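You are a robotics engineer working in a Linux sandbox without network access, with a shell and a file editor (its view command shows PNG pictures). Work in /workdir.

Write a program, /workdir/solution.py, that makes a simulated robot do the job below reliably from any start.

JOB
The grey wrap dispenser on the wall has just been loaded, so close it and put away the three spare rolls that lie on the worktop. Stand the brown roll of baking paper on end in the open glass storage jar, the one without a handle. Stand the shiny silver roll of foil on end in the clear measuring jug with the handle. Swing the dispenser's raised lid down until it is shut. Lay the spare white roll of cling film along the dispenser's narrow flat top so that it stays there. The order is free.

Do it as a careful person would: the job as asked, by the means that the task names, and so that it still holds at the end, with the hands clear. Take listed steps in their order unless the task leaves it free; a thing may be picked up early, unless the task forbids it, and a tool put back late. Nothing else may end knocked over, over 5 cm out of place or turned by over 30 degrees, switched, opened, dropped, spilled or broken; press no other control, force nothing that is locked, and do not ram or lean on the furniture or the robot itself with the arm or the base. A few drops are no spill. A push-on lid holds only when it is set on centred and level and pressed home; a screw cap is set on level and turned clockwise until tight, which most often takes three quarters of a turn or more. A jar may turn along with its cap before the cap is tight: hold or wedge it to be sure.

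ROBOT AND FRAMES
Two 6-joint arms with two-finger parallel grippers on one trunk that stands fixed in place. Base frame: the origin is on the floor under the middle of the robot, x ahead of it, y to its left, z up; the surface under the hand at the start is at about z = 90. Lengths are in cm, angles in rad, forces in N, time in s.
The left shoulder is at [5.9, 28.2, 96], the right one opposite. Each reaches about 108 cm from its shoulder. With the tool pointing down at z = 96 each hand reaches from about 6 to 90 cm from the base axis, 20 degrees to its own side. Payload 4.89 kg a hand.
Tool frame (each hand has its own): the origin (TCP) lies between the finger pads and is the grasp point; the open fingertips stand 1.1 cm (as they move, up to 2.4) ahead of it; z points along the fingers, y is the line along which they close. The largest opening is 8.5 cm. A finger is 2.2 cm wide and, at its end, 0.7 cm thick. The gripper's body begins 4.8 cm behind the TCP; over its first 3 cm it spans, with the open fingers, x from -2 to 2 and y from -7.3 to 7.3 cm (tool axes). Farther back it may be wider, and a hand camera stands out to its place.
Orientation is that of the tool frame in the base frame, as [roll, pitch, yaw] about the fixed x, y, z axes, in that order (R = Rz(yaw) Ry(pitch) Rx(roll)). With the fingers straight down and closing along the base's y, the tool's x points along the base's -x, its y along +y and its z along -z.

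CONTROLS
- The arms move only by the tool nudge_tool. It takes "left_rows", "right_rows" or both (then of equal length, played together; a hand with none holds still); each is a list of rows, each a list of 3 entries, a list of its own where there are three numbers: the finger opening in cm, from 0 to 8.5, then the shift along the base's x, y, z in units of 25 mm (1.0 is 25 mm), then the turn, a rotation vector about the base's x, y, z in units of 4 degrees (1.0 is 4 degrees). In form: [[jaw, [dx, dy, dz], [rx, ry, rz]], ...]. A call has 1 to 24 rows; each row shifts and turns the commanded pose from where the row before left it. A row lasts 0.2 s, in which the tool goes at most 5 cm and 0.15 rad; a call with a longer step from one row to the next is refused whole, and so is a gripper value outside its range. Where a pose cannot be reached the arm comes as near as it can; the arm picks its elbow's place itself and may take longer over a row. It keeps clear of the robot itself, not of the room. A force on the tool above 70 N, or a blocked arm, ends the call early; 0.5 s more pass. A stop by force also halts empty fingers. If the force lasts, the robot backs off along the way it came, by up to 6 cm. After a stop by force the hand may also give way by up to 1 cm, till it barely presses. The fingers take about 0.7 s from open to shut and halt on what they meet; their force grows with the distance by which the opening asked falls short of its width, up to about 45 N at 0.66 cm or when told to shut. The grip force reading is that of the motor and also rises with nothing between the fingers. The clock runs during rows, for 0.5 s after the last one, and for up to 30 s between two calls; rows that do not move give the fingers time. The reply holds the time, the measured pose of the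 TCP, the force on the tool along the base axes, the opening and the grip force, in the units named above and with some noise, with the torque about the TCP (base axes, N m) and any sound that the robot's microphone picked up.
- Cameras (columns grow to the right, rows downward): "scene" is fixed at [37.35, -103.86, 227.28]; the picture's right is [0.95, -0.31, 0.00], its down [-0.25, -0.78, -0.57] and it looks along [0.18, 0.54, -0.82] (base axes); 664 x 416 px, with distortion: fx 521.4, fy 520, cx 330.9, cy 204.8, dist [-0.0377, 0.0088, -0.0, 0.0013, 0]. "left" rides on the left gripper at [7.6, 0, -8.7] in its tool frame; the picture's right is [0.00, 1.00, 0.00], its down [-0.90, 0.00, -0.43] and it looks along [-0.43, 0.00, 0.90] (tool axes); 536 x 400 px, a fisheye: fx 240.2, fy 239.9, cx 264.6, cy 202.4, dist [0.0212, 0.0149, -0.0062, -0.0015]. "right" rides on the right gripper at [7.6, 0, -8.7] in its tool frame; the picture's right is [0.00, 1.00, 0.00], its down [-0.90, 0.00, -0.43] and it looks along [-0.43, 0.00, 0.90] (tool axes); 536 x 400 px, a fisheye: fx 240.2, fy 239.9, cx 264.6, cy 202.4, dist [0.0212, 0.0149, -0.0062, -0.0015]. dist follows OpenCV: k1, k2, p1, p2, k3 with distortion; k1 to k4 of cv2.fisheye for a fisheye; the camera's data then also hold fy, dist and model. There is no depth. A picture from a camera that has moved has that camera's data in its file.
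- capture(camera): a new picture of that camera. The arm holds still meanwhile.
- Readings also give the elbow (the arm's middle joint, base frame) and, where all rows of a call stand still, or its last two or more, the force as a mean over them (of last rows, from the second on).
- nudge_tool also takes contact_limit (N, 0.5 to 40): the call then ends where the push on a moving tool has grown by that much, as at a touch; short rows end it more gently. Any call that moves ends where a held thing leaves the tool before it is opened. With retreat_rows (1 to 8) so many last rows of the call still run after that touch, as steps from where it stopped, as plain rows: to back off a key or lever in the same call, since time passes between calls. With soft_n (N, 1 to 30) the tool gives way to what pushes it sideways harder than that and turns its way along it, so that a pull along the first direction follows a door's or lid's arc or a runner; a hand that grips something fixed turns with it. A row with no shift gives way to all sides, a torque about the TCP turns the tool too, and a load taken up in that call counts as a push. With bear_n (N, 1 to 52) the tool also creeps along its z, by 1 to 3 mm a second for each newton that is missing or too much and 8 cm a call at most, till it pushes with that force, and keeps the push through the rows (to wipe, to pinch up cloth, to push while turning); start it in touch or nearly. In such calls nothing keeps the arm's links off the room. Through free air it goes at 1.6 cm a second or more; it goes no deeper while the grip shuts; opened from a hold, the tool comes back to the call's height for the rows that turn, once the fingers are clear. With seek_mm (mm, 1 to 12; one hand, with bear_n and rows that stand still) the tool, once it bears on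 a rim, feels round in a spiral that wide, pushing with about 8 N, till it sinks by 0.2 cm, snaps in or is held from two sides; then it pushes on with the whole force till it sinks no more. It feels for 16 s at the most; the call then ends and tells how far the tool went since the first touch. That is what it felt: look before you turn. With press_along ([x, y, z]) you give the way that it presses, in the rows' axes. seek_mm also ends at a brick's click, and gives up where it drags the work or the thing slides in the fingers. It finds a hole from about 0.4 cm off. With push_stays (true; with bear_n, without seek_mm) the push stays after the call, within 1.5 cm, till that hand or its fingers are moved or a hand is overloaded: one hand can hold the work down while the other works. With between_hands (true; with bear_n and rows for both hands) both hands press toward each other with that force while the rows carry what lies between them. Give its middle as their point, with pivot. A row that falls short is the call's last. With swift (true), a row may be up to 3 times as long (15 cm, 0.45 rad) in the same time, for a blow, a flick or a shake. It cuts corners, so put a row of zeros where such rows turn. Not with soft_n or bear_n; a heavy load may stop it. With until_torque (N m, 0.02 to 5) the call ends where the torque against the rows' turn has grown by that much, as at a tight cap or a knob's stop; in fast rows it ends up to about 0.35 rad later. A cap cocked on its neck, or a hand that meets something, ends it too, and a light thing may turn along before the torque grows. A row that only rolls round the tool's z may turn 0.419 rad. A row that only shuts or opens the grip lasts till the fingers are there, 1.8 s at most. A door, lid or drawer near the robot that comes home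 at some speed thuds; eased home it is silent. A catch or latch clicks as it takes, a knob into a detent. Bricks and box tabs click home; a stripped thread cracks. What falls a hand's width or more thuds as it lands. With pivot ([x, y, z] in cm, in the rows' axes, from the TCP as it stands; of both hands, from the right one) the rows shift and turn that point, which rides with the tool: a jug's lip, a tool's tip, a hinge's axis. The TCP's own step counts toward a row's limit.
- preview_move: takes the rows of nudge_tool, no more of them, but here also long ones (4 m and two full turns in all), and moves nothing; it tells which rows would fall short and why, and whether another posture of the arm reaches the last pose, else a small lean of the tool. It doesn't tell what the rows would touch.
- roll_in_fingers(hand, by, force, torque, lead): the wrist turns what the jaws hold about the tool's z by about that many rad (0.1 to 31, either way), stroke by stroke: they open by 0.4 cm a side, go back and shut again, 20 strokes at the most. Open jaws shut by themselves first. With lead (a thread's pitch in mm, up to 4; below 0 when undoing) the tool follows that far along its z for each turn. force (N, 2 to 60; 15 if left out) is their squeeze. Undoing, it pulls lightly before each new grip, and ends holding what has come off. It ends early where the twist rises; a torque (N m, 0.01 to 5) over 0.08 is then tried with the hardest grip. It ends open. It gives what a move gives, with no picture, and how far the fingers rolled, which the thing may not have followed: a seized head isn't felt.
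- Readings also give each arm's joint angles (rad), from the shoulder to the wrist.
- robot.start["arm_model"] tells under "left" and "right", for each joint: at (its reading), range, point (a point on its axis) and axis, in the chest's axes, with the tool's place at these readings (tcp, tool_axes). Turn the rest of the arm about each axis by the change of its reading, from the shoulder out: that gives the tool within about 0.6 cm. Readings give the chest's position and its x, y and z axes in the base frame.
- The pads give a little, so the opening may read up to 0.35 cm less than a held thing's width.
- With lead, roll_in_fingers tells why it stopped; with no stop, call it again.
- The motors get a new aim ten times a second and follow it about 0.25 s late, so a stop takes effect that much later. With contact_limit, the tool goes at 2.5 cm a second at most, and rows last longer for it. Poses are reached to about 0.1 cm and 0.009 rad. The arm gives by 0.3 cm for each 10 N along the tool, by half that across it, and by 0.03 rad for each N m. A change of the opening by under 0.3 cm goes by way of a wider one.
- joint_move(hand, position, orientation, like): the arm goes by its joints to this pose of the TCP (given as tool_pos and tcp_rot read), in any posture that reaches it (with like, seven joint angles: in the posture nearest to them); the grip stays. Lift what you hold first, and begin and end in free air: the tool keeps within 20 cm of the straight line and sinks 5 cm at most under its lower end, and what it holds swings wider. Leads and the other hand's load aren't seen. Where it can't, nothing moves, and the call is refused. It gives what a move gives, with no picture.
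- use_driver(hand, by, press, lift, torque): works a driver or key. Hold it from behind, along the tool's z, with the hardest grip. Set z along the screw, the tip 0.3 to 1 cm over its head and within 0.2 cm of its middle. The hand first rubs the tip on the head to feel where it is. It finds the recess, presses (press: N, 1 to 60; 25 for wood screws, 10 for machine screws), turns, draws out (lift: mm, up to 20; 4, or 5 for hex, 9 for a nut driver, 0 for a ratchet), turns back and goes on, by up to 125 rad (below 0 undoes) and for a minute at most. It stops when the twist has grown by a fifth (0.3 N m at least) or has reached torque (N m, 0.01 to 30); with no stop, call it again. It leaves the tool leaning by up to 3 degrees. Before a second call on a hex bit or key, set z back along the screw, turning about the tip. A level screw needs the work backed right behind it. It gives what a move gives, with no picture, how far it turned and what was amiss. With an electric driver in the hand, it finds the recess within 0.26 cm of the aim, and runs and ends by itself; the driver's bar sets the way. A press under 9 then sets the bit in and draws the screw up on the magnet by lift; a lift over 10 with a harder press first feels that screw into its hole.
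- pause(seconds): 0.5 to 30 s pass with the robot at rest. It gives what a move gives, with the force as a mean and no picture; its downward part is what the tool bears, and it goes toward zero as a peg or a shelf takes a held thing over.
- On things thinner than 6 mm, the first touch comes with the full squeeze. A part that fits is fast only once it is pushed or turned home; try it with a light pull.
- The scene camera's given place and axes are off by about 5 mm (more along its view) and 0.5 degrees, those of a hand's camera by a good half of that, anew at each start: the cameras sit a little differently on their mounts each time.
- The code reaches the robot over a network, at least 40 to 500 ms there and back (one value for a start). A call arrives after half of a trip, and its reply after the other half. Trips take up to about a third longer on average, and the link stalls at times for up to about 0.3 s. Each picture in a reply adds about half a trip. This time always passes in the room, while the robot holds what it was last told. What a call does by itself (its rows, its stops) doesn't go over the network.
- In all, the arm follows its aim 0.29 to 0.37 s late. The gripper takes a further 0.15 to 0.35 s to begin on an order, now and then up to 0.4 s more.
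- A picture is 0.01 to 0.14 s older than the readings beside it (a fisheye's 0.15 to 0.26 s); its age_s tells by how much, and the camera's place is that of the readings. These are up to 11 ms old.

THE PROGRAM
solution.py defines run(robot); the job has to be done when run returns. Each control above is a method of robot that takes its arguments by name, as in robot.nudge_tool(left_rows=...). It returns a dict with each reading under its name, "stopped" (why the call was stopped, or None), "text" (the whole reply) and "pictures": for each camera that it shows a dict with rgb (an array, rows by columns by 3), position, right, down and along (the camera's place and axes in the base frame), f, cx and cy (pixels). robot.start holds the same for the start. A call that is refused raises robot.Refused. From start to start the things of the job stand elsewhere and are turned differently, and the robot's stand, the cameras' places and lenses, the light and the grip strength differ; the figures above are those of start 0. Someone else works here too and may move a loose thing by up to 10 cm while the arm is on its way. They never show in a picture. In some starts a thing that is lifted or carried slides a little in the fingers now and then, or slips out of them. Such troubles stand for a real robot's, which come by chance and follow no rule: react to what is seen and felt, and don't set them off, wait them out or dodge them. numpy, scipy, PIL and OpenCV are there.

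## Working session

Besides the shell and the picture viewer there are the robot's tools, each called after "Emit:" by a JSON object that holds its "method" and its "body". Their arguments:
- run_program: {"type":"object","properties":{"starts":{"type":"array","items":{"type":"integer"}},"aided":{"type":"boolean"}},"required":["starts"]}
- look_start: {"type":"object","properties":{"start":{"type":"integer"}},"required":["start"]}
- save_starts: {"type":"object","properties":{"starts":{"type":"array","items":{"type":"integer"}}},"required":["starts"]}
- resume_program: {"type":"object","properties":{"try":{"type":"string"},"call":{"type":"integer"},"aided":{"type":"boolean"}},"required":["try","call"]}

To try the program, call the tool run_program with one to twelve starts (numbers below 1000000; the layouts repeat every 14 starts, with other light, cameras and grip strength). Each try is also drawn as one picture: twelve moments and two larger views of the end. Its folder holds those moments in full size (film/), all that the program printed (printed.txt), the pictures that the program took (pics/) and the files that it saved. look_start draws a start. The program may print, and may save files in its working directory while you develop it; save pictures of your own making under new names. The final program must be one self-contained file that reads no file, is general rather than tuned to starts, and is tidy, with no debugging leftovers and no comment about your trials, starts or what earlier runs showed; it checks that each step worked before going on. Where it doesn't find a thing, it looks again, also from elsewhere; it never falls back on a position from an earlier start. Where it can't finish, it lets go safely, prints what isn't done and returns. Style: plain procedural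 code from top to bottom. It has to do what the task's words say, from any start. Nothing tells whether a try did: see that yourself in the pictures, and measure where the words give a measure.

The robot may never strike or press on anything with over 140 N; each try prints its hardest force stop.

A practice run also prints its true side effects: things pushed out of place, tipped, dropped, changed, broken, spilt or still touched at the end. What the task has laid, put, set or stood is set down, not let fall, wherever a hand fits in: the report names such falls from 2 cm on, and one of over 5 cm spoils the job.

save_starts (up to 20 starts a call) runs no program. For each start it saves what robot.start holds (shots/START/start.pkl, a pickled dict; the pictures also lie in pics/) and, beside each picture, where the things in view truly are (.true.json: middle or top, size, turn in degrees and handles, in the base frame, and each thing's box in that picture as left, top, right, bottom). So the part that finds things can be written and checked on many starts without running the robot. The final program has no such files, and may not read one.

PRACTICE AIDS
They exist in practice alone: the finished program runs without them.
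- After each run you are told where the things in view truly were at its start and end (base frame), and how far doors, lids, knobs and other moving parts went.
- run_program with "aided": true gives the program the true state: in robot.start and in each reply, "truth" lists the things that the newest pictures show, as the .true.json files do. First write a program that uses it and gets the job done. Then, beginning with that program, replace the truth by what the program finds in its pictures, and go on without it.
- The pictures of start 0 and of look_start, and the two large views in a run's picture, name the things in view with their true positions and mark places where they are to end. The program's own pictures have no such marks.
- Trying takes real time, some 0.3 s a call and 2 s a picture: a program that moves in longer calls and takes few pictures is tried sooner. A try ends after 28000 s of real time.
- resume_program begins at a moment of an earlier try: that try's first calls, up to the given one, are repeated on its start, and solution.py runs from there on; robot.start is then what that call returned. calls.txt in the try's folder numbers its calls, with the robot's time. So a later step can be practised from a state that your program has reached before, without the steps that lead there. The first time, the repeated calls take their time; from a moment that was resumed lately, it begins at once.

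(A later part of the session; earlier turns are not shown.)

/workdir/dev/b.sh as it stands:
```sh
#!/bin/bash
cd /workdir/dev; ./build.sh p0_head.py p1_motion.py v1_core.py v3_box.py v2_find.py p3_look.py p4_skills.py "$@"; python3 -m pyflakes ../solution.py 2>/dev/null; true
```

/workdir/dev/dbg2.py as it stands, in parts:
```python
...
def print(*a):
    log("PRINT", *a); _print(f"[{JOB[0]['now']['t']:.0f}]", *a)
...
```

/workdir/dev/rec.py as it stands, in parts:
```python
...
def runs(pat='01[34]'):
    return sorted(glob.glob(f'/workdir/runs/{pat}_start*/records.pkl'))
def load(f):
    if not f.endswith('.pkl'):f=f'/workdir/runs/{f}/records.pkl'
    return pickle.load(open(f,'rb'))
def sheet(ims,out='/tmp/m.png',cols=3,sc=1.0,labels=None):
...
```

Emit:
{"method": "run_program", "body": {"starts": [112,113,114,116,118,119,120,121,122,124,125]}}

```text
start 112: the program ran to its end; ended at 311 s after 122 calls; force stops 0; side effects: none; picture: runs/017_start112/film.png
truly, at the start (base frame, cm): new baking paper roll middle [41.0, -27.0, 91.7], turned -176.0 degrees; glass storage jar middle [34.4, -8.7, 98.2], turned -93.0 degrees; new kitchen foil roll middle [45.0, -48.0, 91.7], turned -178.0 degrees; measuring jug middle [38.4, -58.7, 97.2], turned 7.0 degrees; dispenser lid middle [83.2, -34.3, 130.3], turned to 101.7 degrees (shut 0.0, open 102.0); new cling film roll middle [61.0, -37.0, 91.7], turned 0.0 degrees; dispenser top top [91.9, -34.3, 132.0], turned -90.0 degrees; lid middle [59.0, 15.0, 95.9], turned -84.0 degrees; food box middle [59.0, 15.0, 93.0], turned -84.0 degrees; sponge middle [62.0, 41.0, 91.6]; lunch box catch middle [70.3, 18.3, 94.4], turned to 0.0 degrees (shut 0.0, open 90.0); lunch box lid middle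 [77.7, 18.0, 96.7], turned to -0.0 degrees (shut 0.0, open 105.0); lunch box middle [78.0, 18.0, 92.1], turned -92.0 degrees; washing-up liquid middle [85.0, 43.0, 101.2], turned -85.0 degrees; bread roll middle [59.0, -3.0, 92.3]
truly, at the end (base frame, cm): new baking paper roll middle [34.7, -8.3, 105.3], turned 150.0 degrees; glass storage jar middle [34.4, -8.7, 98.2], turned -93.0 degrees; new kitchen foil roll middle [37.4, -58.7, 105.2], turned -162.0 degrees; measuring jug middle [38.4, -58.7, 97.2], turned 7.0 degrees; dispenser lid middle [89.1, -34.3, 122.2], turned to -0.0 degrees (shut 0.0, open 102.0); new cling film roll middle [92.9, -34.4, 133.7], turned 180.0 degrees; dispenser top top [91.9, -34.3, 132.0], turned -90.0 degrees
truly, parts that move: dispenser lid turns from 0 (shut) to 102 (open) degrees: 101.7 at the start, 0 to 101.7 on the way, -0 at the end; lunch box catch turns from 0 (shut) to 90 (open) degrees: 0 at the start, 0 to 0 on the way, 0 at the end; lunch box lid turns from 0 (shut) to 105 (open) degrees: -0 at the start, -0 to -0 on the way, -0 at the end; foil flap turns from 0 (shut) to 60 (open) degrees: -0 at the start, -0 to -0 on the way, -0 at the end; film clip's sprung half turns from -6 (shut) to 28 (open) degrees: -2.4 at the start, -2.4 to -2.4 on the way, -2.4 at the end; top right kitchen unit drawer slides from 0 (shut) to 575 (open) mm: 0 at the start, 0 to 0 on the way, 0 at the end; second right kitchen unit drawer slides from 0 (shut) to 575 (open) mm: 0 at the start, 0 to 0 on the way, 0 at the end

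start 113: the program ran to its end; ended at 303 s after 123 calls; force stops 0; side effects: none; picture: runs/017_start113/film.png
truly, at the start (base frame, cm): new baking paper roll middle [46.0, -22.0, 91.7], turned -176.0 degrees; glass storage jar middle [36.1, -6.2, 98.2], turned 148.0 degrees; new kitchen foil roll middle [50.0, -43.0, 91.7], turned -178.0 degrees; measuring jug middle [36.1, -72.7, 97.2], turned 95.0 degrees; dispenser lid middle [88.2, -29.3, 130.3], turned to 101.7 degrees (shut 0.0, open 102.0); new cling film roll middle [66.0, -32.0, 91.7], turned 0.0 degrees; dispenser top top [96.9, -29.3, 132.0], turned -90.0 degrees; lid middle [64.0, 20.0, 95.9], turned -84.0 degrees; food box middle [64.0, 20.0, 93.0], turned -84.0 degrees; lunch box catch middle [75.3, 23.3, 94.4], turned to 0.0 degrees (shut 0.0, open 90.0); sponge middle [67.0, 46.0, 91.6]; lunch box lid middle [82.7, 23.0, 96.7], turned to -0.0 degrees (shut 0.0, open 105.0); bread roll middle [64.0, 2.0, 92.3]
truly, at the end (base frame, cm): new baking paper roll middle [36.5, -6.0, 105.3], turned 149.0 degrees; glass storage jar middle [36.1, -6.2, 98.2], turned 148.0 degrees; new kitchen foil roll middle [36.5, -74.0, 105.2], turned 159.0 degrees; measuring jug middle [36.1, -72.7, 97.2], turned 95.0 degrees; dispenser lid middle [94.1, -29.3, 122.2], turned to -0.0 degrees (shut 0.0, open 102.0); new cling film roll middle [97.9, -29.3, 133.7], turned 93.0 degrees; dispenser top top [96.9, -29.3, 132.0], turned -90.0 degrees
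truly, parts that move: dispenser lid turns from 0 (shut) to 102 (open) degrees: 101.7 at the start, 0 to 101.7 on the way, -0 at the end; lunch box catch turns from 0 (shut) to 90 (open) degrees: 0 at the start, 0 to 0 on the way, 0 at the end; lunch box lid turns from 0 (shut) to 105 (open) degrees: -0 at the start, -0 to -0 on the way, -0 at the end; foil flap turns from 0 (shut) to 60 (open) degrees: -0 at the start, -0 to -0 on the way, -0 at the end; film clip's sprung half turns from -6 (shut) to 28 (open) degrees: -2.4 at the start, -2.4 to -2.4 on the way, -2.4 at the end; top right kitchen unit drawer slides from 0 (shut) to 575 (open) mm: 0 at the start, 0 to 0 on the way, 0 at the end; film clip's sprung half turns from -6 (shut) to 28 (open) degrees: -2.4 at the start, -2.4 to -2.4 on the way, -2.4 at the end; film clip's sprung half turns from -6 (shut) to 28 (open) degrees: -2.4 at the start, -2.4 to -2.4 on the way, -2.4 at the end

start 114: the program ran to its end; ended at 277 s after 125 calls; force stops 0; side effects: none; picture: runs/017_start114/film.png
truly, at the start (base frame, cm): new baking paper roll middle [41.0, 23.0, 91.7], turned -176.0 degrees; glass storage jar middle [40.0, 50.1, 98.2], turned -74.0 degrees; new kitchen foil roll middle [45.0, 2.0, 91.7], turned -178.0 degrees; measuring jug middle [29.5, -14.4, 97.2], turned 64.0 degrees; dispenser lid middle [83.2, 15.8, 130.3], turned to 101.7 degrees (shut 0.0, open 102.0); new cling film roll middle [61.0, 13.0, 91.7], turned 0.0 degrees; dispenser top top [91.9, 15.8, 132.0], turned -90.0 degrees; tomato middle [63.0, -36.0, 93.1], turned -90.0 degrees; cereal bowl middle [61.0, -15.0, 93.4], turned -90.0 degrees; cherry tomato middle [61.0, -16.8, 92.2], turned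 -90.0 degrees; cherry tomato middle [59.4, -14.1, 92.2], turned -10.0 degrees; side plate middle [62.0, -37.0, 91.0], turned -70.0 degrees; cherry tomato middle [62.6, -14.1, 92.2], turned -50.0 degrees; apple middle [77.5, -25.0, 93.3], turned -90.0 degrees; mug middle [68.5, -52.0, 94.7], turned 10.0 degrees; lemon middle [78.0, -12.0, 92.8], turned -65.0 degrees
truly, at the end (base frame, cm): new baking paper roll middle [40.2, 50.3, 105.3], turned 165.0 degrees; glass storage jar middle [40.0, 50.1, 98.2], turned -74.0 degrees; new kitchen foil roll middle [29.2, -15.3, 105.2], turned 177.0 degrees; measuring jug middle [29.5, -14.4, 97.2], turned 64.0 degrees; dispenser lid middle [89.1, 15.8, 122.2], turned to -0.0 degrees (shut 0.0, open 102.0); new cling film roll middle [93.3, 15.3, 133.8], turned 0.0 degrees; dispenser top top [91.9, 15.8, 132.0], turned -90.0 degrees
truly, parts that move: dispenser lid turns from 0 (shut) to 102 (open) degrees: 101.7 at the start, 0 to 101.7 on the way, -0 at the end; foil flap turns from 0 (shut) to 60 (open) degrees: -0 at the start, -0 to -0 on the way, -0 at the end; film clip's sprung half turns from -6 (shut) to 28 (open) degrees: -2.4 at the start, -2.4 to -2.4 on the way, -2.4 at the end; film clip's sprung half turns from -6 (shut) to 28 (open) degrees: -2.4 at the start, -2.4 to -2.4 on the way, -2.4 at the end; film clip's sprung half turns from -6 (shut) to 28 (open) degrees: -2.4 at the start, -2.4 to -2.4 on the way, -2.4 at the end; lunch box catch turns from 0 (shut) to 90 (open) degrees: 0 at the start, 0 to 0 on the way, 0 at the end; lunch box lid turns from 0 (shut) to 105 (open) degrees: -0 at the start, -0 to -0 on the way, -0 at the end

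start 116: the program ran to its end; ended at 314 s after 138 calls; force stops 0; side effects: none; picture: runs/017_start116/film.png
truly, at the start (base frame, cm): new baking paper roll middle [41.0, 43.0, 91.7], turned -176.0 degrees; glass storage jar middle [30.6, 55.4, 98.2], turned -52.0 degrees; new kitchen foil roll middle [45.0, 22.0, 91.7], turned -178.0 degrees; measuring jug middle [37.1, -10.0, 97.2], turned -161.0 degrees; dispenser lid middle [83.2, 35.8, 130.3], turned to 101.7 degrees (shut 0.0, open 102.0); new cling film roll middle [61.0, 33.0, 91.7], turned 0.0 degrees; dispenser top top [91.9, 35.8, 132.0], turned -90.0 degrees; mug middle [68.5, -32.0, 94.7], turned 10.0 degrees; tomato middle [63.0, -16.0, 93.1], turned -90.0 degrees; side plate middle [62.0, -17.0, 91.0], turned -70.0 degrees; kitchen scale middle [61.0, -48.0, 90.9], turned -93.0 degrees; kitchen scale tare button middle [52.1, -53.0, 91.9], slid to -0.0 (shut 0.0, open 0.2)
truly, at the end (base frame, cm): new baking paper roll middle [30.6, 55.7, 105.3], turned -179.0 degrees; glass storage jar middle [30.6, 55.4, 98.2], turned -52.0 degrees; new kitchen foil roll middle [38.9, -9.5, 105.2], turned -58.0 degrees; measuring jug middle [37.1, -10.0, 97.2], turned -161.0 degrees; dispenser lid middle [89.1, 35.8, 122.2], turned to -0.0 degrees (shut 0.0, open 102.0); new cling film roll middle [93.3, 35.5, 133.8], turned 0.0 degrees; dispenser top top [91.9, 35.8, 132.0], turned -90.0 degrees
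truly, parts that move: dispenser lid turns from 0 (shut) to 102 (open) degrees: 101.7 at the start, 0 to 101.7 on the way, -0 at the end; kitchen scale tare button slides from 0 (shut) to 2 (open) mm: -0 at the start, -0 to -0 on the way, -0 at the end; lunch box catch turns from 0 (shut) to 90 (open) degrees: 0 at the start, 0 to 0 on the way, 0 at the end; foil flap turns from 0 (shut) to 60 (open) degrees: -0 at the start, -0 to -0 on the way, -0 at the end; lunch box lid turns from 0 (shut) to 105 (open) degrees: -0 at the start, -0 to -0 on the way, -0 at the end; film clip's sprung half turns from -6 (shut) to 28 (open) degrees: -2.4 at the start, -2.4 to -2.4 on the way, -2.4 at the end; film clip's sprung half turns from -6 (shut) to 28 (open) degrees: -2.4 at the start, -2.4 to -2.4 on the way, -2.4 at the end; film clip's sprung half turns from -6 (shut) to 28 (open) degrees: -2.4 at the start, -2.4 to -2.4 on the way, -2.4 at the end

start 118: the program ran to its end; ended at 248 s after 109 calls; force stops 0; side effects: none; picture: runs/017_start118/film.png
truly, at the start (base frame, cm): new baking paper roll middle [41.0, 28.0, 91.7], turned -176.0 degrees; glass storage jar middle [42.1, 46.5, 98.2], turned -154.0 degrees; new kitchen foil roll middle [45.0, 7.0, 91.7], turned -178.0 degrees; measuring jug middle [42.6, -2.4, 97.2], turned 1.0 degrees; dispenser lid middle [83.2, 20.8, 130.3], turned to 101.7 degrees (shut 0.0, open 102.0); new cling film roll middle [61.0, 18.0, 91.7], turned 0.0 degrees; dispenser top top [91.9, 20.8, 132.0], turned -90.0 degrees; tomato middle [63.0, -31.0, 93.1], turned -90.0 degrees; side plate middle [62.0, -32.0, 91.0], turned -70.0 degrees; cherry tomato middle [61.0, -11.8, 92.2], turned -90.0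 degrees; cereal bowl middle [61.0, -10.0, 93.4], turned -90.0 degrees; cherry tomato middle [59.4, -9.1, 92.2], turned -10.0 degrees; cherry tomato middle [62.6, -9.1, 92.2], turned -50.0 degrees; mug middle [68.5, -47.0, 94.7], turned 10.0 degrees; apple middle [77.5, -20.0, 93.3], turned -90.0 degrees
truly, at the end (base frame, cm): new baking paper roll middle [42.7, 46.1, 105.3], turned 151.0 degrees; glass storage jar middle [42.1, 46.5, 98.2], turned -154.0 degrees; new kitchen foil roll middle [45.0, 7.0, 91.7], turned -178.0 degrees; measuring jug middle [42.6, -2.4, 97.2], turned 1.0 degrees; dispenser lid middle [89.1, 20.8, 122.2], turned to -0.0 degrees (shut 0.0, open 102.0); new cling film roll middle [92.7, 19.7, 133.7], turned 12.0 degrees; dispenser top top [91.9, 20.8, 132.0], turned -90.0 degrees
truly, parts that move: dispenser lid turns from 0 (shut) to 102 (open) degrees: 101.7 at the start, 0 to 101.7 on the way, -0 at the end; foil flap turns from 0 (shut) to 60 (open) degrees: -0 at the start, -0 to -0 on the way, -0 at the end; lunch box catch turns from 0 (shut) to 90 (open) degrees: 0 at the start, 0 to 0 on the way, 0 at the end; lunch box lid turns from 0 (shut) to 105 (open) degrees: -0 at the start, -0 to -0 on the way, -0 at the end; film clip's sprung half turns from -6 (shut) to 28 (open) degrees: -2.4 at the start, -2.4 to -2.4 on the way, -2.4 at the end; film clip's sprung half turns from -6 (shut) to 28 (open) degrees: -2.4 at the start, -2.4 to -2.4 on the way, -2.4 at the end; film clip's sprung half turns from -6 (shut) to 28 (open) degrees: -2.4 at the start, -2.4 to -2.4 on the way, -2.4 at the end; top right kitchen unit drawer slides from 0 (shut) to 575 (open) mm: 0 at the start, 0 to 0 on the way, 0 at the end
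no way to take the roll and bring it to its place
no way to take the roll and bring it to its place
no way to take the roll and bring it to its place
no way to take the roll and bring it to its place
no way to take the roll and bring it to its place
Not done: standing the foil in the jug

start 119: the program ran to its end; ended at 325 s after 131 calls; force stops 0; side effects: none; picture: runs/017_start119/film.png
truly, at the start (base frame, cm): new baking paper roll middle [51.0, 3.0, 91.7], turned -176.0 degrees; glass storage jar middle [37.4, 14.8, 98.2], turned -22.0 degrees; new kitchen foil roll middle [55.0, -18.0, 91.7], turned -178.0 degrees; measuring jug middle [45.7, -40.4, 97.2], turned -151.0 degrees; dispenser lid middle [93.2, -4.3, 130.3], turned to 101.7 degrees (shut 0.0, open 102.0); new cling film roll middle [71.0, -7.0, 91.7], turned 0.0 degrees; dispenser top top [101.9, -4.3, 132.0], turned -90.0 degrees; bread roll middle [69.0, 27.0, 92.3]; lid middle [69.0, 45.0, 95.9], turned -84.0 degrees; food box middle [69.0, 45.0, 93.0], turned -84.0 degrees
truly, at the end (base frame, cm): new baking paper roll middle [37.3, 14.5, 105.3], turned 104.0 degrees; glass storage jar middle [37.4, 14.8, 98.2], turned -22.0 degrees; new kitchen foil roll middle [55.0, -18.0, 91.7], turned -178.0 degrees; measuring jug middle [45.7, -40.4, 97.2], turned -151.0 degrees; dispenser lid middle [99.1, -4.3, 122.2], turned to -0.0 degrees (shut 0.0, open 102.0); new cling film roll middle [102.8, -7.6, 133.7], turned 0.0 degrees; dispenser top top [101.9, -4.3, 132.0], turned -90.0 degrees
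truly, parts that move: dispenser lid turns from 0 (shut) to 102 (open) degrees: 101.7 at the start, 0 to 101.7 on the way, -0 at the end; foil flap turns from 0 (shut) to 60 (open) degrees: -0 at the start, -0 to -0 on the way, -0 at the end; lunch box catch turns from 0 (shut) to 90 (open) degrees: 0 at the start, 0 to 0 on the way, 0 at the end; lunch box lid turns from 0 (shut) to 105 (open) degrees: -0 at the start, -0 to -0 on the way, -0 at the end; film clip's sprung half turns from -6 (shut) to 28 (open) degrees: -2.4 at the start, -2.4 to -2.4 on the way, -2.4 at the end; film clip's sprung half turns from -6 (shut) to 28 (open) degrees: -2.4 at the start, -2.4 to -2.4 on the way, -2.4 at the end; film clip's sprung half turns from -6 (shut) to 28 (open) degrees: -2.4 at the start, -2.4 to -2.4 on the way, -2.4 at the end; top right kitchen unit drawer slides from 0 (shut) to 575 (open) mm: 0 at the start, 0 to 0 on the way, 0 at the end
something has been moved at the foil roll
something has been moved at the foil roll
something has been moved at the foil roll
something has been moved at the foil roll
something has been moved at the foil roll
Not done: standing the foil in the jug

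start 120: the program ran to its end; ended at 285 s after 132 calls; force stops 0; side effects: none; picture: runs/017_start120/film.png
truly, at the start (base frame, cm): new baking paper roll middle [41.0, 43.0, 91.7], turned -176.0 degrees; glass storage jar middle [43.9, 53.0, 98.2], turned 175.0 degrees; new kitchen foil roll middle [45.0, 22.0, 91.7], turned -178.0 degrees; measuring jug middle [36.7, 5.0, 97.2], turned 149.0 degrees; dispenser lid middle [83.2, 35.8, 130.3], turned to 101.7 degrees (shut 0.0, open 102.0); new cling film roll middle [61.0, 33.0, 91.7], turned 0.0 degrees; dispenser top top [91.9, 35.8, 132.0], turned -90.0 degrees; mug middle [68.5, -32.0, 94.7], turned 10.0 degrees; tomato middle [63.0, -16.0, 93.1], turned -90.0 degrees; side plate middle [62.0, -17.0, 91.0], turned -70.0 degrees; kitchen scale middle [61.0, -48.0, 90.9], turned -93.0 degrees; kitchen scale tare button middle [52.1, -53.0, 91.9], slid to -0.0 (shut 0.0, open 0.2)
truly, at the end (base frame, cm): new baking paper roll middle [45.4, 51.3, 105.1], turned 120.0 degrees; glass storage jar middle [43.9, 53.0, 98.2], turned 175.0 degrees; new kitchen foil roll middle [37.9, 4.9, 105.2], turned -146.0 degrees; measuring jug middle [36.7, 5.0, 97.2], turned 150.0 degrees; dispenser lid middle [89.1, 35.8, 122.2], turned to -0.0 degrees (shut 0.0, open 102.0); new cling film roll middle [93.3, 35.6, 133.8], turned 0.0 degrees; dispenser top top [91.9, 35.8, 132.0], turned -90.0 degrees
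truly, parts that move: dispenser lid turns from 0 (shut) to 102 (open) degrees: 101.7 at the start, -0 to 101.7 on the way, -0 at the end; kitchen scale tare button slides from 0 (shut) to 2 (open) mm: -0 at the start, -0 to -0 on the way, -0 at the end; foil flap turns from 0 (shut) to 60 (open) degrees: -0 at the start, -0 to -0 on the way, -0 at the end; film clip's sprung half turns from -6 (shut) to 28 (open) degrees: -2.4 at the start, -2.4 to -2.4 on the way, -2.4 at the end; film clip's sprung half turns from -6 (shut) to 28 (open) degrees: -2.4 at the start, -2.4 to -2.4 on the way, -2.4 at the end; film clip's sprung half turns from -6 (shut) to 28 (open) degrees: -2.4 at the start, -2.4 to -2.4 on the way, -2.4 at the end; top right kitchen unit drawer slides from 0 (shut) to 575 (open) mm: 0 at the start, 0 to 0 on the way, 0 at the end; second right kitchen unit drawer slides from 0 (shut) to 575 (open) mm: 0 at the start, 0 to 0 on the way, 0 at the end

start 121: the program ran to its end; ended at 265 s after 122 calls; force stops 0; side effects: none; picture: runs/017_start121/film.png
truly, at the start (base frame, cm): new baking paper roll middle [46.0, 48.0, 91.7], turned -176.0 degrees; glass storage jar middle [49.7, 69.7, 98.2], turned -45.0 degrees; new kitchen foil roll middle [50.0, 27.0, 91.7], turned -178.0 degrees; measuring jug middle [40.6, 12.2, 97.2], turned -108.0 degrees; dispenser lid middle [88.2, 40.8, 130.3], turned to 101.7 degrees (shut 0.0, open 102.0); new cling film roll middle [66.0, 38.0, 91.7], turned 0.0 degrees; dispenser top top [96.9, 40.8, 132.0], turned -90.0 degrees; mug middle [73.5, -27.0, 94.7], turned 10.0 degrees; kitchen scale tare button middle [57.1, -48.0, 91.9], slid to -0.0 (shut 0.0, open 0.2); kitchen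 scale middle [66.0, -43.0, 90.9], turned -93.0 degrees; tomato middle [68.0, -11.0, 93.1], turned -90.0 degrees; side plate middle [67.0, -12.0, 91.0], turned -70.0 degrees
truly, at the end (base frame, cm): new baking paper roll middle [50.0, 69.1, 105.3], turned 150.0 degrees; glass storage jar middle [49.7, 69.7, 98.2], turned -46.0 degrees; new kitchen foil roll middle [41.5, 13.8, 105.2], turned -150.0 degrees; measuring jug middle [40.6, 12.2, 97.2], turned -108.0 degrees; dispenser lid middle [94.1, 40.8, 122.2], turned to -0.0 degrees (shut 0.0, open 102.0); new cling film roll middle [98.3, 40.4, 133.8], turned 0.0 degrees; dispenser top top [96.9, 40.8, 132.0], turned -90.0 degrees
truly, parts that move: dispenser lid turns from 0 (shut) to 102 (open) degrees: 101.7 at the start, 0 to 101.7 on the way, -0 at the end; kitchen scale tare button slides from 0 (shut) to 2 (open) mm: -0 at the start, -0 to -0 on the way, -0 at the end; foil flap turns from 0 (shut) to 60 (open) degrees: -0 at the start, -0 to -0 on the way, -0 at the end; film clip's sprung half turns from -6 (shut) to 28 (open) degrees: -2.4 at the start, -2.4 to -2.4 on the way, -2.4 at the end; film clip's sprung half turns from -6 (shut) to 28 (open) degrees: -2.4 at the start, -2.4 to -2.4 on the way, -2.4 at the end; film clip's sprung half turns from -6 (shut) to 28 (open) degrees: -2.4 at the start, -2.4 to -2.4 on the way, -2.4 at the end; top right kitchen unit drawer slides from 0 (shut) to 575 (open) mm: 0 at the start, 0 to 0 on the way, 0 at the end; second right kitchen unit drawer slides from 0 (shut) to 575 (open) mm: 0 at the start, 0 to 0 on the way, 0 at the end

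start 122: the program ran to its end; ended at 261 s after 120 calls; force stops 0; side effects: none; picture: runs/017_start122/film.png
truly, at the start (base frame, cm): new baking paper roll middle [41.0, 59.4, 91.7], turned -131.0 degrees; glass storage jar middle [17.5, 85.6, 98.2], turned 134.0 degrees; new kitchen foil roll middle [58.7, 47.4, 91.7], turned -133.0 degrees; measuring jug middle [66.5, 19.4, 97.2], turned -24.0 degrees; dispenser lid middle [76.0, 84.1, 130.3], turned to 101.7 degrees (shut 0.0, open 102.0); new cling film roll middle [62.2, 66.5, 91.7], turned 45.0 degrees; dispenser top top [82.1, 90.3, 132.0], turned -45.0 degrees
truly, at the end (base frame, cm): new baking paper roll middle [17.3, 86.5, 105.3], turned -158.0 degrees; glass storage jar middle [17.5, 85.6, 98.2], turned 134.0 degrees; new kitchen foil roll middle [64.5, 20.1, 105.2], turned -113.0 degrees; measuring jug middle [66.5, 19.4, 97.2], turned -24.0 degrees; dispenser lid middle [80.2, 88.3, 122.2], turned to -0.0 degrees (shut 0.0, open 102.0); new cling film roll middle [83.1, 90.7, 133.7], turned -130.0 degrees; dispenser top top [82.1, 90.3, 132.0], turned -45.0 degrees
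truly, parts that move: dispenser lid turns from 0 (shut) to 102 (open) degrees: 101.7 at the start, 0 to 101.7 on the way, -0 at the end; foil flap turns from 0 (shut) to 60 (open) degrees: -0 at the start, -0 to -0 on the way, -0 at the end; film clip's sprung half turns from -6 (shut) to 28 (open) degrees: -2.4 at the start, -2.4 to -2.4 on the way, -2.4 at the end; film clip's sprung half turns from -6 (shut) to 28 (open) degrees: -2.4 at the start, -2.4 to -2.4 on the way, -2.4 at the end; top right kitchen unit drawer slides from 0 (shut) to 575 (open) mm: 0 at the start, 0 to 0 on the way, 0 at the end; film clip's sprung half turns from -6 (shut) to 28 (open) degrees: -2.4 at the start, -2.4 to -2.4 on the way, -2.4 at the end; second right kitchen unit drawer slides from 0 (shut) to 575 (open) mm: 0 at the start, 0 to 0 on the way, 0 at the end; lunch box catch turns from 0 (shut) to 90 (open) degrees: 0 at the start, 0 to 0 on the way, 0 at the end

start 124: the program ran to its end; ended at 271 s after 122 calls; force stops 0; side effects: none; picture: runs/017_start124/film.png
truly, at the start (base frame, cm): new baking paper roll middle [46.0, 48.0, 91.7], turned -176.0 degrees; glass storage jar middle [41.8, 74.5, 98.2], turned -11.0 degrees; new kitchen foil roll middle [50.0, 27.0, 91.7], turned -178.0 degrees; measuring jug middle [36.8, -5.7, 97.2], turned 36.0 degrees; dispenser lid middle [88.2, 40.8, 130.3], turned to 101.7 degrees (shut 0.0, open 102.0); new cling film roll middle [66.0, 38.0, 91.7], turned 0.0 degrees; dispenser top top [96.9, 40.8, 132.0], turned -90.0 degrees; mug middle [73.5, -27.0, 94.7], turned 10.0 degrees; kitchen scale tare button middle [57.1, -48.0, 91.9], slid to -0.0 (shut 0.0, open 0.2); kitchen scale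 middle [66.0, -43.0, 90.9], turned -93.0 degrees; tomato middle [68.0, -11.0, 93.1], turned -90.0 degrees; side plate middle [67.0, -12.0, 91.0], turned -70.0 degrees
truly, at the end (base frame, cm): new baking paper roll middle [42.1, 74.6, 105.3], turned 160.0 degrees; glass storage jar middle [41.8, 74.5, 98.2], turned -11.0 degrees; new kitchen foil roll middle [35.4, -6.7, 105.2], turned -162.0 degrees; measuring jug middle [36.8, -5.7, 97.2], turned 36.0 degrees; dispenser lid middle [94.1, 40.8, 122.2], turned to -0.0 degrees (shut 0.0, open 102.0); new cling film roll middle [97.8, 40.7, 133.7], turned -180.0 degrees; dispenser top top [96.9, 40.8, 132.0], turned -90.0 degrees
truly, parts that move: dispenser lid turns from 0 (shut) to 102 (open) degrees: 101.7 at the start, 0 to 101.7 on the way, -0 at the end; kitchen scale tare button slides from 0 (shut) to 2 (open) mm: -0 at the start, -0 to -0 on the way, -0 at the end; foil flap turns from 0 (shut) to 60 (open) degrees: -0 at the start, -0 to -0 on the way, -0 at the end; film clip's sprung half turns from -6 (shut) to 28 (open) degrees: -2.4 at the start, -2.4 to -2.4 on the way, -2.4 at the end; film clip's sprung half turns from -6 (shut) to 28 (open) degrees: -2.4 at the start, -2.4 to -2.4 on the way, -2.4 at the end; film clip's sprung half turns from -6 (shut) to 28 (open) degrees: -2.4 at the start, -2.4 to -2.4 on the way, -2.4 at the end; top right kitchen unit drawer slides from 0 (shut) to 575 (open) mm: 0 at the start, 0 to 0 on the way, 0 at the end; second right kitchen unit drawer slides from 0 (shut) to 575 (open) mm: 0 at the start, 0 to 0 on the way, 0 at the end

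start 125: the program ran to its end; ended at 295 s after 121 calls; force stops 0; side effects: none; picture: runs/017_start125/film.png
truly, at the start (base frame, cm): new baking paper roll middle [51.0, -27.0, 91.7], turned -176.0 degrees; glass storage jar middle [51.6, 9.9, 98.2], turned -128.0 degrees; new kitchen foil roll middle [55.0, -48.0, 91.7], turned -178.0 degrees; measuring jug middle [47.1, -79.6, 97.2], turned 143.0 degrees; dispenser lid middle [93.2, -34.3, 130.3], turned to 101.7 degrees (shut 0.0, open 102.0); new cling film roll middle [71.0, -37.0, 91.7], turned 0.0 degrees; dispenser top top [101.9, -34.3, 132.0], turned -90.0 degrees; lid middle [69.0, 15.0, 95.9], turned -84.0 degrees; food box middle [69.0, 15.0, 93.0], turned -84.0 degrees; sponge middle [72.0, 41.0, 91.6]; lunch box catch middle [80.3, 18.3, 94.4], turned to 0.0 degrees (shut 0.0, open 90.0)
truly, at the end (base frame, cm): new baking paper roll middle [51.6, 9.7, 105.3], turned 31.0 degrees; glass storage jar middle [51.6, 9.9, 98.2], turned -128.0 degrees; new kitchen foil roll middle [48.6, -79.9, 105.2], turned -148.0 degrees; measuring jug middle [47.1, -79.6, 97.2], turned 143.0 degrees; dispenser lid middle [99.1, -34.3, 122.2], turned to -0.0 degrees (shut 0.0, open 102.0); new cling film roll middle [102.8, -34.2, 133.7], turned -180.0 degrees; dispenser top top [101.9, -34.3, 132.0], turned -90.0 degrees
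truly, parts that move: dispenser lid turns from 0 (shut) to 102 (open) degrees: 101.7 at the start, 0 to 101.7 on the way, -0 at the end; lunch box catch turns from 0 (shut) to 90 (open) degrees: 0 at the start, 0 to 0 on the way, 0 at the end; foil flap turns from 0 (shut) to 60 (open) degrees: -0 at the start, -0 to -0 on the way, -0 at the end; film clip's sprung half turns from -6 (shut) to 28 (open) degrees: -2.4 at the start, -2.4 to -2.4 on the way, -2.4 at the end; top right kitchen unit drawer slides from 0 (shut) to 575 (open) mm: 0 at the start, 0 to 0 on the way, 0 at the end; second right kitchen unit drawer slides from 0 (shut) to 575 (open) mm: 0 at the start, 0 to 0 on the way, 0 at the end; top left kitchen unit drawer slides from 0 (shut) to 575 (open) mm: 0 at the start, 0 to 0 on the way, 0 at the end; lunch box lid turns from 0 (shut) to 105 (open) degrees: -0 at the start, -0 to -0 on the way, -0 at the end
```

```bash
cd /workdir/dev; ./b.sh dbg2.py
```

```text
1401 ../solution.py
```

Emit:
{"method": "run_program", "body": {"starts": [118,119], "aided": true}}

```text
start 118: the program ran to its end; ended at 371 s after 176 calls; force stops 0; side effects: none; picture: runs/018_start118/film.png
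truly, at the start (base frame, cm): new baking paper roll middle [41.0, 28.0, 91.7], turned -176.0 degrees; glass storage jar middle [42.1, 46.5, 98.2], turned -154.0 degrees; new kitchen foil roll middle [45.0, 7.0, 91.7], turned -178.0 degrees; measuring jug middle [42.6, -2.4, 97.2], turned 1.0 degrees; dispenser lid middle [83.2, 20.8, 130.3], turned to 101.7 degrees (shut 0.0, open 102.0); new cling film roll middle [61.0, 18.0, 91.7], turned 0.0 degrees; dispenser top top [91.9, 20.8, 132.0], turned -90.0 degrees; tomato middle [63.0, -31.0, 93.1], turned -90.0 degrees; side plate middle [62.0, -32.0, 91.0], turned -70.0 degrees; cherry tomato middle [61.0, -11.8, 92.2], turned -90.0 degrees; cereal bowl middle [61.0, -10.0, 93.4], turned -90.0 degrees; cherry tomato middle [59.4, -9.1, 92.2], turned -10.0 degrees; cherry tomato middle [62.6, -9.1, 92.2], turned -50.0 degrees; mug middle [68.5, -47.0, 94.7], turned 10.0 degrees; apple middle [77.5, -20.0, 93.3], turned -90.0 degrees
truly, at the end (base frame, cm): new baking paper roll middle [42.5, 46.2, 105.3], turned 150.0 degrees; glass storage jar middle [42.1, 46.5, 98.2], turned -154.0 degrees; new kitchen foil roll middle [45.0, 7.0, 91.7], turned -178.0 degrees; measuring jug middle [42.6, -2.4, 97.2], turned 1.0 degrees; dispenser lid middle [89.1, 20.8, 122.2], turned to -0.0 degrees (shut 0.0, open 102.0); new cling film roll middle [61.0, 18.0, 91.7], turned 0.0 degrees; dispenser top top [91.9, 20.8, 132.0], turned -90.0 degrees
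truly, parts that move: dispenser lid turns from 0 (shut) to 102 (open) degrees: 101.7 at the start, 0 to 101.7 on the way, -0 at the end; foil flap turns from 0 (shut) to 60 (open) degrees: -0 at the start, -0 to -0 on the way, -0 at the end; film clip's sprung half turns from -6 (shut) to 28 (open) degrees: -2.4 at the start, -2.4 to -2.4 on the way, -2.4 at the end; film clip's sprung half turns from -6 (shut) to 28 (open) degrees: -2.4 at the start, -2.4 to -2.4 on the way, -2.4 at the end; top right kitchen unit drawer slides from 0 (shut) to 575 (open) mm: 0 at the start, 0 to 0 on the way, 0 at the end; film clip's sprung half turns from -6 (shut) to 28 (open) degrees: -2.4 at the start, -2.4 to -2.4 on the way, -2.4 at the end; lunch box catch turns from 0 (shut) to 90 (open) degrees: 0 at the start, 0 to 0 on the way, 0 at the end; lunch box lid turns from 0 (shut) to 105 (open) degrees: -0 at the start, -0 to -0 on the way, -0 at the end
[95] from close by this roll shines like the foil
[99] the film roll is not where it was seen
[150] the film roll is not where it was seen
[206] the film roll is not where it was seen
[293] the film roll is not where it was seen
[302] no way to take the roll and bring it to its place
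[302] no way to take the roll and bring it to its place
[302] no way to take the roll and bring it to its place
[302] no way to take the roll and bring it to its place
[302] no way to take the roll and bring it to its place
[371] Not done: laying the cling film on the dispenser
[371] Not done: standing the foil in the jug
finished 371.0 cpu 92

start 119: the program ran to its end; ended at 321 s after 131 calls; force stops 0; side effects: none; picture: runs/018_start119/film.png
truly, at the start (base frame, cm): new baking paper roll middle [51.0, 3.0, 91.7], turned -176.0 degrees; glass storage jar middle [37.4, 14.8, 98.2], turned -22.0 degrees; new kitchen foil roll middle [55.0, -18.0, 91.7], turned -178.0 degrees; measuring jug middle [45.7, -40.4, 97.2], turned -151.0 degrees; dispenser lid middle [93.2, -4.3, 130.3], turned to 101.7 degrees (shut 0.0, open 102.0); new cling film roll middle [71.0, -7.0, 91.7], turned 0.0 degrees; dispenser top top [101.9, -4.3, 132.0], turned -90.0 degrees; bread roll middle [69.0, 27.0, 92.3]; lid middle [69.0, 45.0, 95.9], turned -84.0 degrees; food box middle [69.0, 45.0, 93.0], turned -84.0 degrees
truly, at the end (base frame, cm): new baking paper roll middle [37.2, 14.8, 105.3], turned 105.0 degrees; glass storage jar middle [37.4, 14.8, 98.2], turned -22.0 degrees; new kitchen foil roll middle [55.0, -18.0, 91.7], turned -178.0 degrees; measuring jug middle [45.7, -40.4, 97.2], turned -151.0 degrees; dispenser lid middle [99.1, -4.3, 122.2], turned to -0.0 degrees (shut 0.0, open 102.0); new cling film roll middle [103.3, -7.5, 133.8], turned 0.0 degrees; dispenser top top [101.9, -4.3, 132.0], turned -90.0 degrees
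truly, parts that move: dispenser lid turns from 0 (shut) to 102 (open) degrees: 101.7 at the start, 0 to 101.7 on the way, -0 at the end; foil flap turns from 0 (shut) to 60 (open) degrees: -0 at the start, -0 to -0 on the way, -0 at the end; lunch box catch turns from 0 (shut) to 90 (open) degrees: 0 at the start, 0 to 0 on the way, 0 at the end; lunch box lid turns from 0 (shut) to 105 (open) degrees: -0 at the start, -0 to -0 on the way, -0 at the end; film clip's sprung half turns from -6 (shut) to 28 (open) degrees: -2.4 at the start, -2.4 to -2.4 on the way, -2.4 at the end; film clip's sprung half turns from -6 (shut) to 28 (open) degrees: -2.4 at the start, -2.4 to -2.4 on the way, -2.4 at the end; film clip's sprung half turns from -6 (shut) to 28 (open) degrees: -2.4 at the start, -2.4 to -2.4 on the way, -2.4 at the end; top right kitchen unit drawer slides from 0 (shut) to 575 (open) mm: 0 at the start, 0 to 0 on the way, 0 at the end
[216] something has been moved at the foil roll
[221] something has been moved at the foil roll
[226] something has been moved at the foil roll
[235] something has been moved at the foil roll
[241] something has been moved at the foil roll
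[321] Not done: standing the foil in the jug
finished 320.7 cpu 55
```

```bash
cd /workdir/dev; cut -c1-170 ../runs/018_start118/log.txt | grep -v "^[0-9]* *\(left\|right\) \[" | head -70; echo; cut -c1-170 ../runs/018_start119/log.txt | grep -v "^[0-9]* *\(left\|right\) \[" | sed -n 10,60p; cat rec.py
```

```text
6 PIC 0 left look_at/find_dispenser
13 PIC 1 right look_at/find_dispenser
15 PIC 2 scene find_dispenser/attempt
15 far box [ 2.07  0.25 -0.5   1.47] 0.72
15 box [ 2.07  0.25 -0.5   1.47]
26 PIC 3 left look_at/look_at_dispenser
31 PIC 4 left look_at/look_at_dispenser
31 close box [-0.22 -0.3  -0.09 -0.21] 0.77
31 box [-0.22 -0.3  -0.09 -0.21]
36 PIC 5 left look_at/survey
40 PIC 6 left look_at/survey
44 PIC 7 left look_at/survey
50 PIC 8 right look_at/survey
50   vessel jug 85 [-0.18 -0.55] 0.62
50   best handle_sketch [0.05] 0.38
50   handle 3.0 1.0
50   vessel jar 85 [-0.18 -0.16] 0.56
50   rolls | paper 0.4 q0.69 s-1.13
50   rolls | foil 0.6 q0.48 s0.23 | paper 4.3 q0.45 s0.63 | film 0.7 q0.43 s0.07
84 box [ 0.   -0.3  -0.09 -0.21]
90 PIC 9 left look_at/look_at_dispenser
90   best lid_sketch [0.1] 0.5
90 DONE? lid True
90 pick left 76.0 10.5
95 PIC 10 left pick_roll/lay_film
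95   rolls | foil 0.2 q0.51 s0.38 | film 0.4 q0.49 s0.08
95 PRINT from close by this roll shines like the foil
95 DONE? film False
95 pick left 90.0 0.0
99 PIC 11 left pick_roll/lay_film
99   rolls | [38.2 12.2] q0.32 s0.02
99 PRINT the film roll is not where it was seen
105 PIC 12 left look_at/look_at_dispenser
105   best roll_sketch [-1.7   4.    0.9  -0.06] 0.18
108 PIC 13 left look_at/look_at_dispenser
108   best roll_sketch [-1.7   6.5   0.9  -0.06] 0.19
108 DONE? film False
113 PIC 14 left look_at/survey
117 PIC 15 left look_at/survey
121 PIC 16 left look_at/survey
128 PIC 17 right look_at/survey
128   vessel jug 85 [-0.18 -0.52] 0.62
128   best handle_sketch [0.] 0.37
128   handle 0.0 1.0
128   vessel jar 85 [-0.23 -0.07] 0.55
128   rolls | paper 0.4 q0.69 s-1.13
128   rolls | foil 0.7 q0.47 s0.22 | film 0.5 q0.43 s0.06 | [39.2 22.5] q0.35 s0.67
128 pick left 90.0 0.0
147 PIC 18 left pick_roll/lay_film
147   rolls | film 0.5 q0.50 s0.07
147   vessel jug 1.5 [-0.42 -0.5 ] 0.61
147   vessel jug 13 [-0.42 -0.5 ] 0.61
147   handle 0.0 1.0
150 PIC 19 left pick_roll/lay_film
150   rolls | film 3.8 q0.45 s0.09 | [52.5 22.8] q0.34 s0.46
150 PRINT the film roll is not where it was seen
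157 PIC 20 left look_at/look_at_dispenser
157   best roll_sketch [-1.7   4.    0.9  -0.06] 0.18
160 PIC 21 left look_at/look_at_dispenser
160   best roll_sketch [-1.7   6.5   0.9  -0.06] 0.19
160 DONE? film False
165 PIC 22 left look_at/survey
169 PIC 23 left look_at/survey
173 PIC 24 left look_at/survey
180 PIC 25 right look_at/survey
180   vessel jug 85 [-0.16 -0.51] 0.62
180   best handle_sketch [0.] 0.37
180   handle 0.0 1.0
180   vessel jar 85 [-0.22 -0.03] 0.55
180   rolls | paper 0.4 q0.69 s-1.13

39 PIC 5 left look_at/survey
44 PIC 6 left look_at/survey
52 PIC 7 right look_at/survey
56 PIC 8 right look_at/survey
56   vessel jug 85 [-0.27  0.13] 0.62
56   best handle_sketch [3.67] 0.3
56   handle -150.0 -151.0
56   vessel jar 85 [-0.04 -0.13] 0.39
56   rolls | paper 0.4 q0.71 s-1.11
56   rolls | film 0.7 q0.56 s0.14 | foil 0.4 q0.55 s0.24 | [97.8 -5.7] q0.39 s0.08
76 PIC 9 right look_at/survey
81 PIC 10 right look_at/survey
86 PIC 11 right look_at/survey
94 PIC 12 left look_at/survey
99 PIC 13 left look_at/survey
99   vessel jar 85 [-0.36  0.02] 0.44
99   rolls | paper 0.3 q0.70 s-1.09
99   rolls | film 0.4 q0.61 s0.13 | foil 0.4 q0.59 s0.34 | [98.2 -8.3] q0.41 s0.07
135 box [ 0.02  0.17 -0.28 -0.07]
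141 PIC 14 right look_at/look_at_dispenser
141   best lid_sketch [0.07] 0.6
141 DONE? lid True
141 pick right 78.0 8.0
150 PIC 15 right pick_roll/lay_film
150   rolls | film 0.3 q0.65 s0.19 | [53.3 -1.7] q0.30 s0.62
155 PIC 16 right pick_roll/lay_film
155   rolls | film 0.4 q0.74 s0.22 | film 4.6 q0.31 s0.06
166   placing (1, -3, 2.9)
209 PIC 17 right look_at/look_at_dispenser
209   best roll_sketch [-1.7  -3.5  -0.   -0.06] 0.54
209 DONE? film True
209 pick right 42.0 2.0
216 PIC 18 right pick_roll/stand_roll
216   rolls | foil 5.0 q0.64 s0.47
216   vessel jug 1.5 [-0.33  0.4 ] 0.61
216   vessel jug 13 [-0.33  0.4 ] 0.61
216   handle -150.0 -151.0
216 PRINT something has been moved at the foil roll
216 DONE? foil False
216 pick right 42.0 2.0
221 PIC 19 right pick_roll/stand_roll
221   rolls | foil 0.4 q0.60 s0.48 | [ 52.4 -25.8] q0.24 s-0.00
221   vessel jug 1.5 [-0.37  0.43] 0.56
221   vessel jug 13 [-0.37  0.43] 0.56
221   handle -150.0 -151.0
221 PRINT something has been moved at the foil roll
221 DONE? foil False
221 pick right 42.0 2.0
226 PIC 20 right pick_roll/stand_roll
226   rolls | [ 50. -18.] q0.64 s0.46
226   vessel jug 1.5 [-0.28  0.36] 0.62
import pickle,glob,numpy as np,cv2
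from PIL import Image
def runs(pat='01[34]'):
    return sorted(glob.glob(f'/workdir/runs/{pat}_start*/records.pkl'))
def load(f):
    if not f.endswith('.pkl'):f=f'/workdir/runs/{f}/records.pkl'
    return pickle.load(open(f,'rb'))
def sheet(ims,out='/tmp/m.png',cols=3,sc=1.0,labels=None):
    ims=[np.ascontiguousarray(i if i.ndim==3 else np.dstack([i]*3)) for i in ims]
    ims=[cv2.resize(np.clip(i,0,255).astype(np.uint8),None,fx=sc,fy=sc,interpolation=cv2.INTER_AREA if sc<1 else cv2.INTER_CUBIC) for i in ims]
    h=max(i.shape[0] for i in ims);w=max(i.shape[1] for i in ims)
    M=np.zeros((h*((len(ims)+cols-1)//cols),w*cols,3),np.uint8)
    for k,i in enumerate(ims):
        if labels:cv2.putText(i,str(labels[k]),(3,14),0,0.45,(255,255,0))
        M[k//cols*h:k//cols*h+i.shape[0],k%cols*w:k%cols*w+i.shape[1]]=i
    Image.fromarray(M).save(out)
```

```bash
cd /workdir/dev; cat > /tmp/a.py <<'E'
exec(open('/workdir/dev/vt.py').read())
A=load('018_start118');B=load('018_start119')
sheet([A[i]['pic']['rgb'] for i in (6,18,19)]+[B[i]['pic']['rgb'] for i in (7,18,19)],cols=3)
E
python3 /tmp/a.py
```

```text
(no output)
```

View /tmp/m.png

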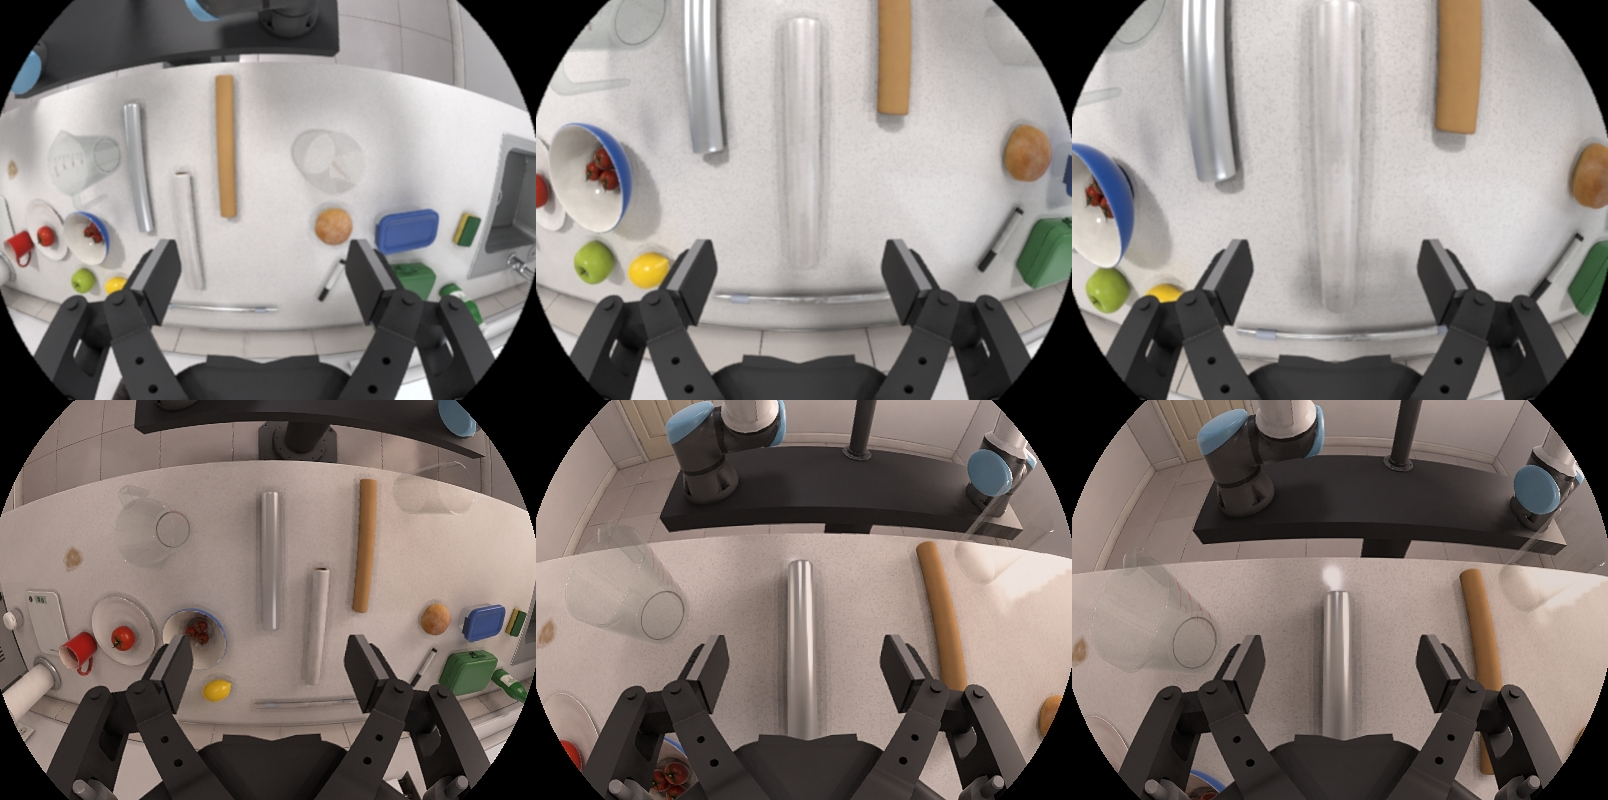

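```bash
cd /workdir/dev; cat > /tmp/a.py <<'E'
exec(open('/workdir/dev/vt.py').read())
import collections
for f in runs('01[3-8]'):
    R=load(f);print(f.split('/')[-2],dict(collections.Counter(r.get('by','?') for r in R)),list(R[0].keys()) if '013_start1' in f else '')
E
python3 /tmp/a.py | cut -c1-330 | sed -n '1,2p;7,8p;13,14p'; cat dbg.py | head -20
```

```text
013_start1 {'look_at/look_round': 6, 'look_round/run': 2, 'look_at/shut_lid': 3, 'pick_roll/lay_film': 2, 'lay_film/run': 3, 'look_at/lay_film': 1, 'pick_roll/stand_roll': 4, 'stand_roll/<lambda>': 12, 'run/<module>': 1} ['camera', 'by', 'truth', 'seen', 'now', 'held', 'pic']
013_start2 {'look_at/look_round': 6, 'look_round/run': 2, 'look_at/shut_lid': 3, 'pick_roll/lay_film': 2, 'lay_film/run': 3, 'look_at/lay_film': 1, 'pick_roll/stand_roll': 4, 'stand_roll/<lambda>': 12, 'run/<module>': 1} 
014_start10 {'look_at/look_round': 6, 'look_round/run': 2, 'look_at/shut_lid': 3, 'pick_roll/lay_film': 2, 'lay_film/run': 3, 'look_at/lay_film': 1, 'pick_roll/stand_roll': 4, 'stand_roll/<lambda>': 14, 'run/<module>': 1} 
014_start12 {'look_at/look_round': 6, 'look_round/run': 2, 'look_at/shut_lid': 3, 'pick_roll/lay_film': 2, 'lay_film/run': 3, 'look_at/lay_film': 1, 'pick_roll/stand_roll': 4, 'stand_roll/<lambda>': 14, 'run/<module>': 1} 
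015_start0 {'look_at/find_dispenser': 2, 'find_dispenser/attempt': 1, 'look_at/look_at_dispenser': 4, 'look_at/survey': 76, 'pick_roll/lay_film': 2, 'pick_roll/stand_roll': 4, 'look_into/stand_roll': 2, 'lower_into/stand_roll': 4, 'look_at/roll_stands_in': 20} 
015_start8 {'look_at/find_dispenser': 2, 'find_dispenser/attempt': 1, 'look_at/look_at_dispenser': 4, 'look_at/survey': 4, 'pick_roll/lay_film': 2, 'pick_roll/stand_roll': 4, 'look_into/stand_roll': 2, 'lower_into/stand_roll': 4, 'look_at/roll_stands_in': 3} 

import pickle, sys, time
RECORDS = []
TRUTH = {}
NAMES = {"paper": "new baking paper roll", "foil": "new kitchen foil roll", "film": "new cling film roll",
         "jar": "glass storage jar", "jug": "measuring jug"}


def absorb(reply):
    for thing in reply.get("truth", []):
        TRUTH[thing["name"]] = thing


def note(*what):
    out = []
    what = list(what)
    while what:
        w = what.pop(0)
        if isinstance(w, dict) and "robot" in w:
            hand = what.pop(0)
```

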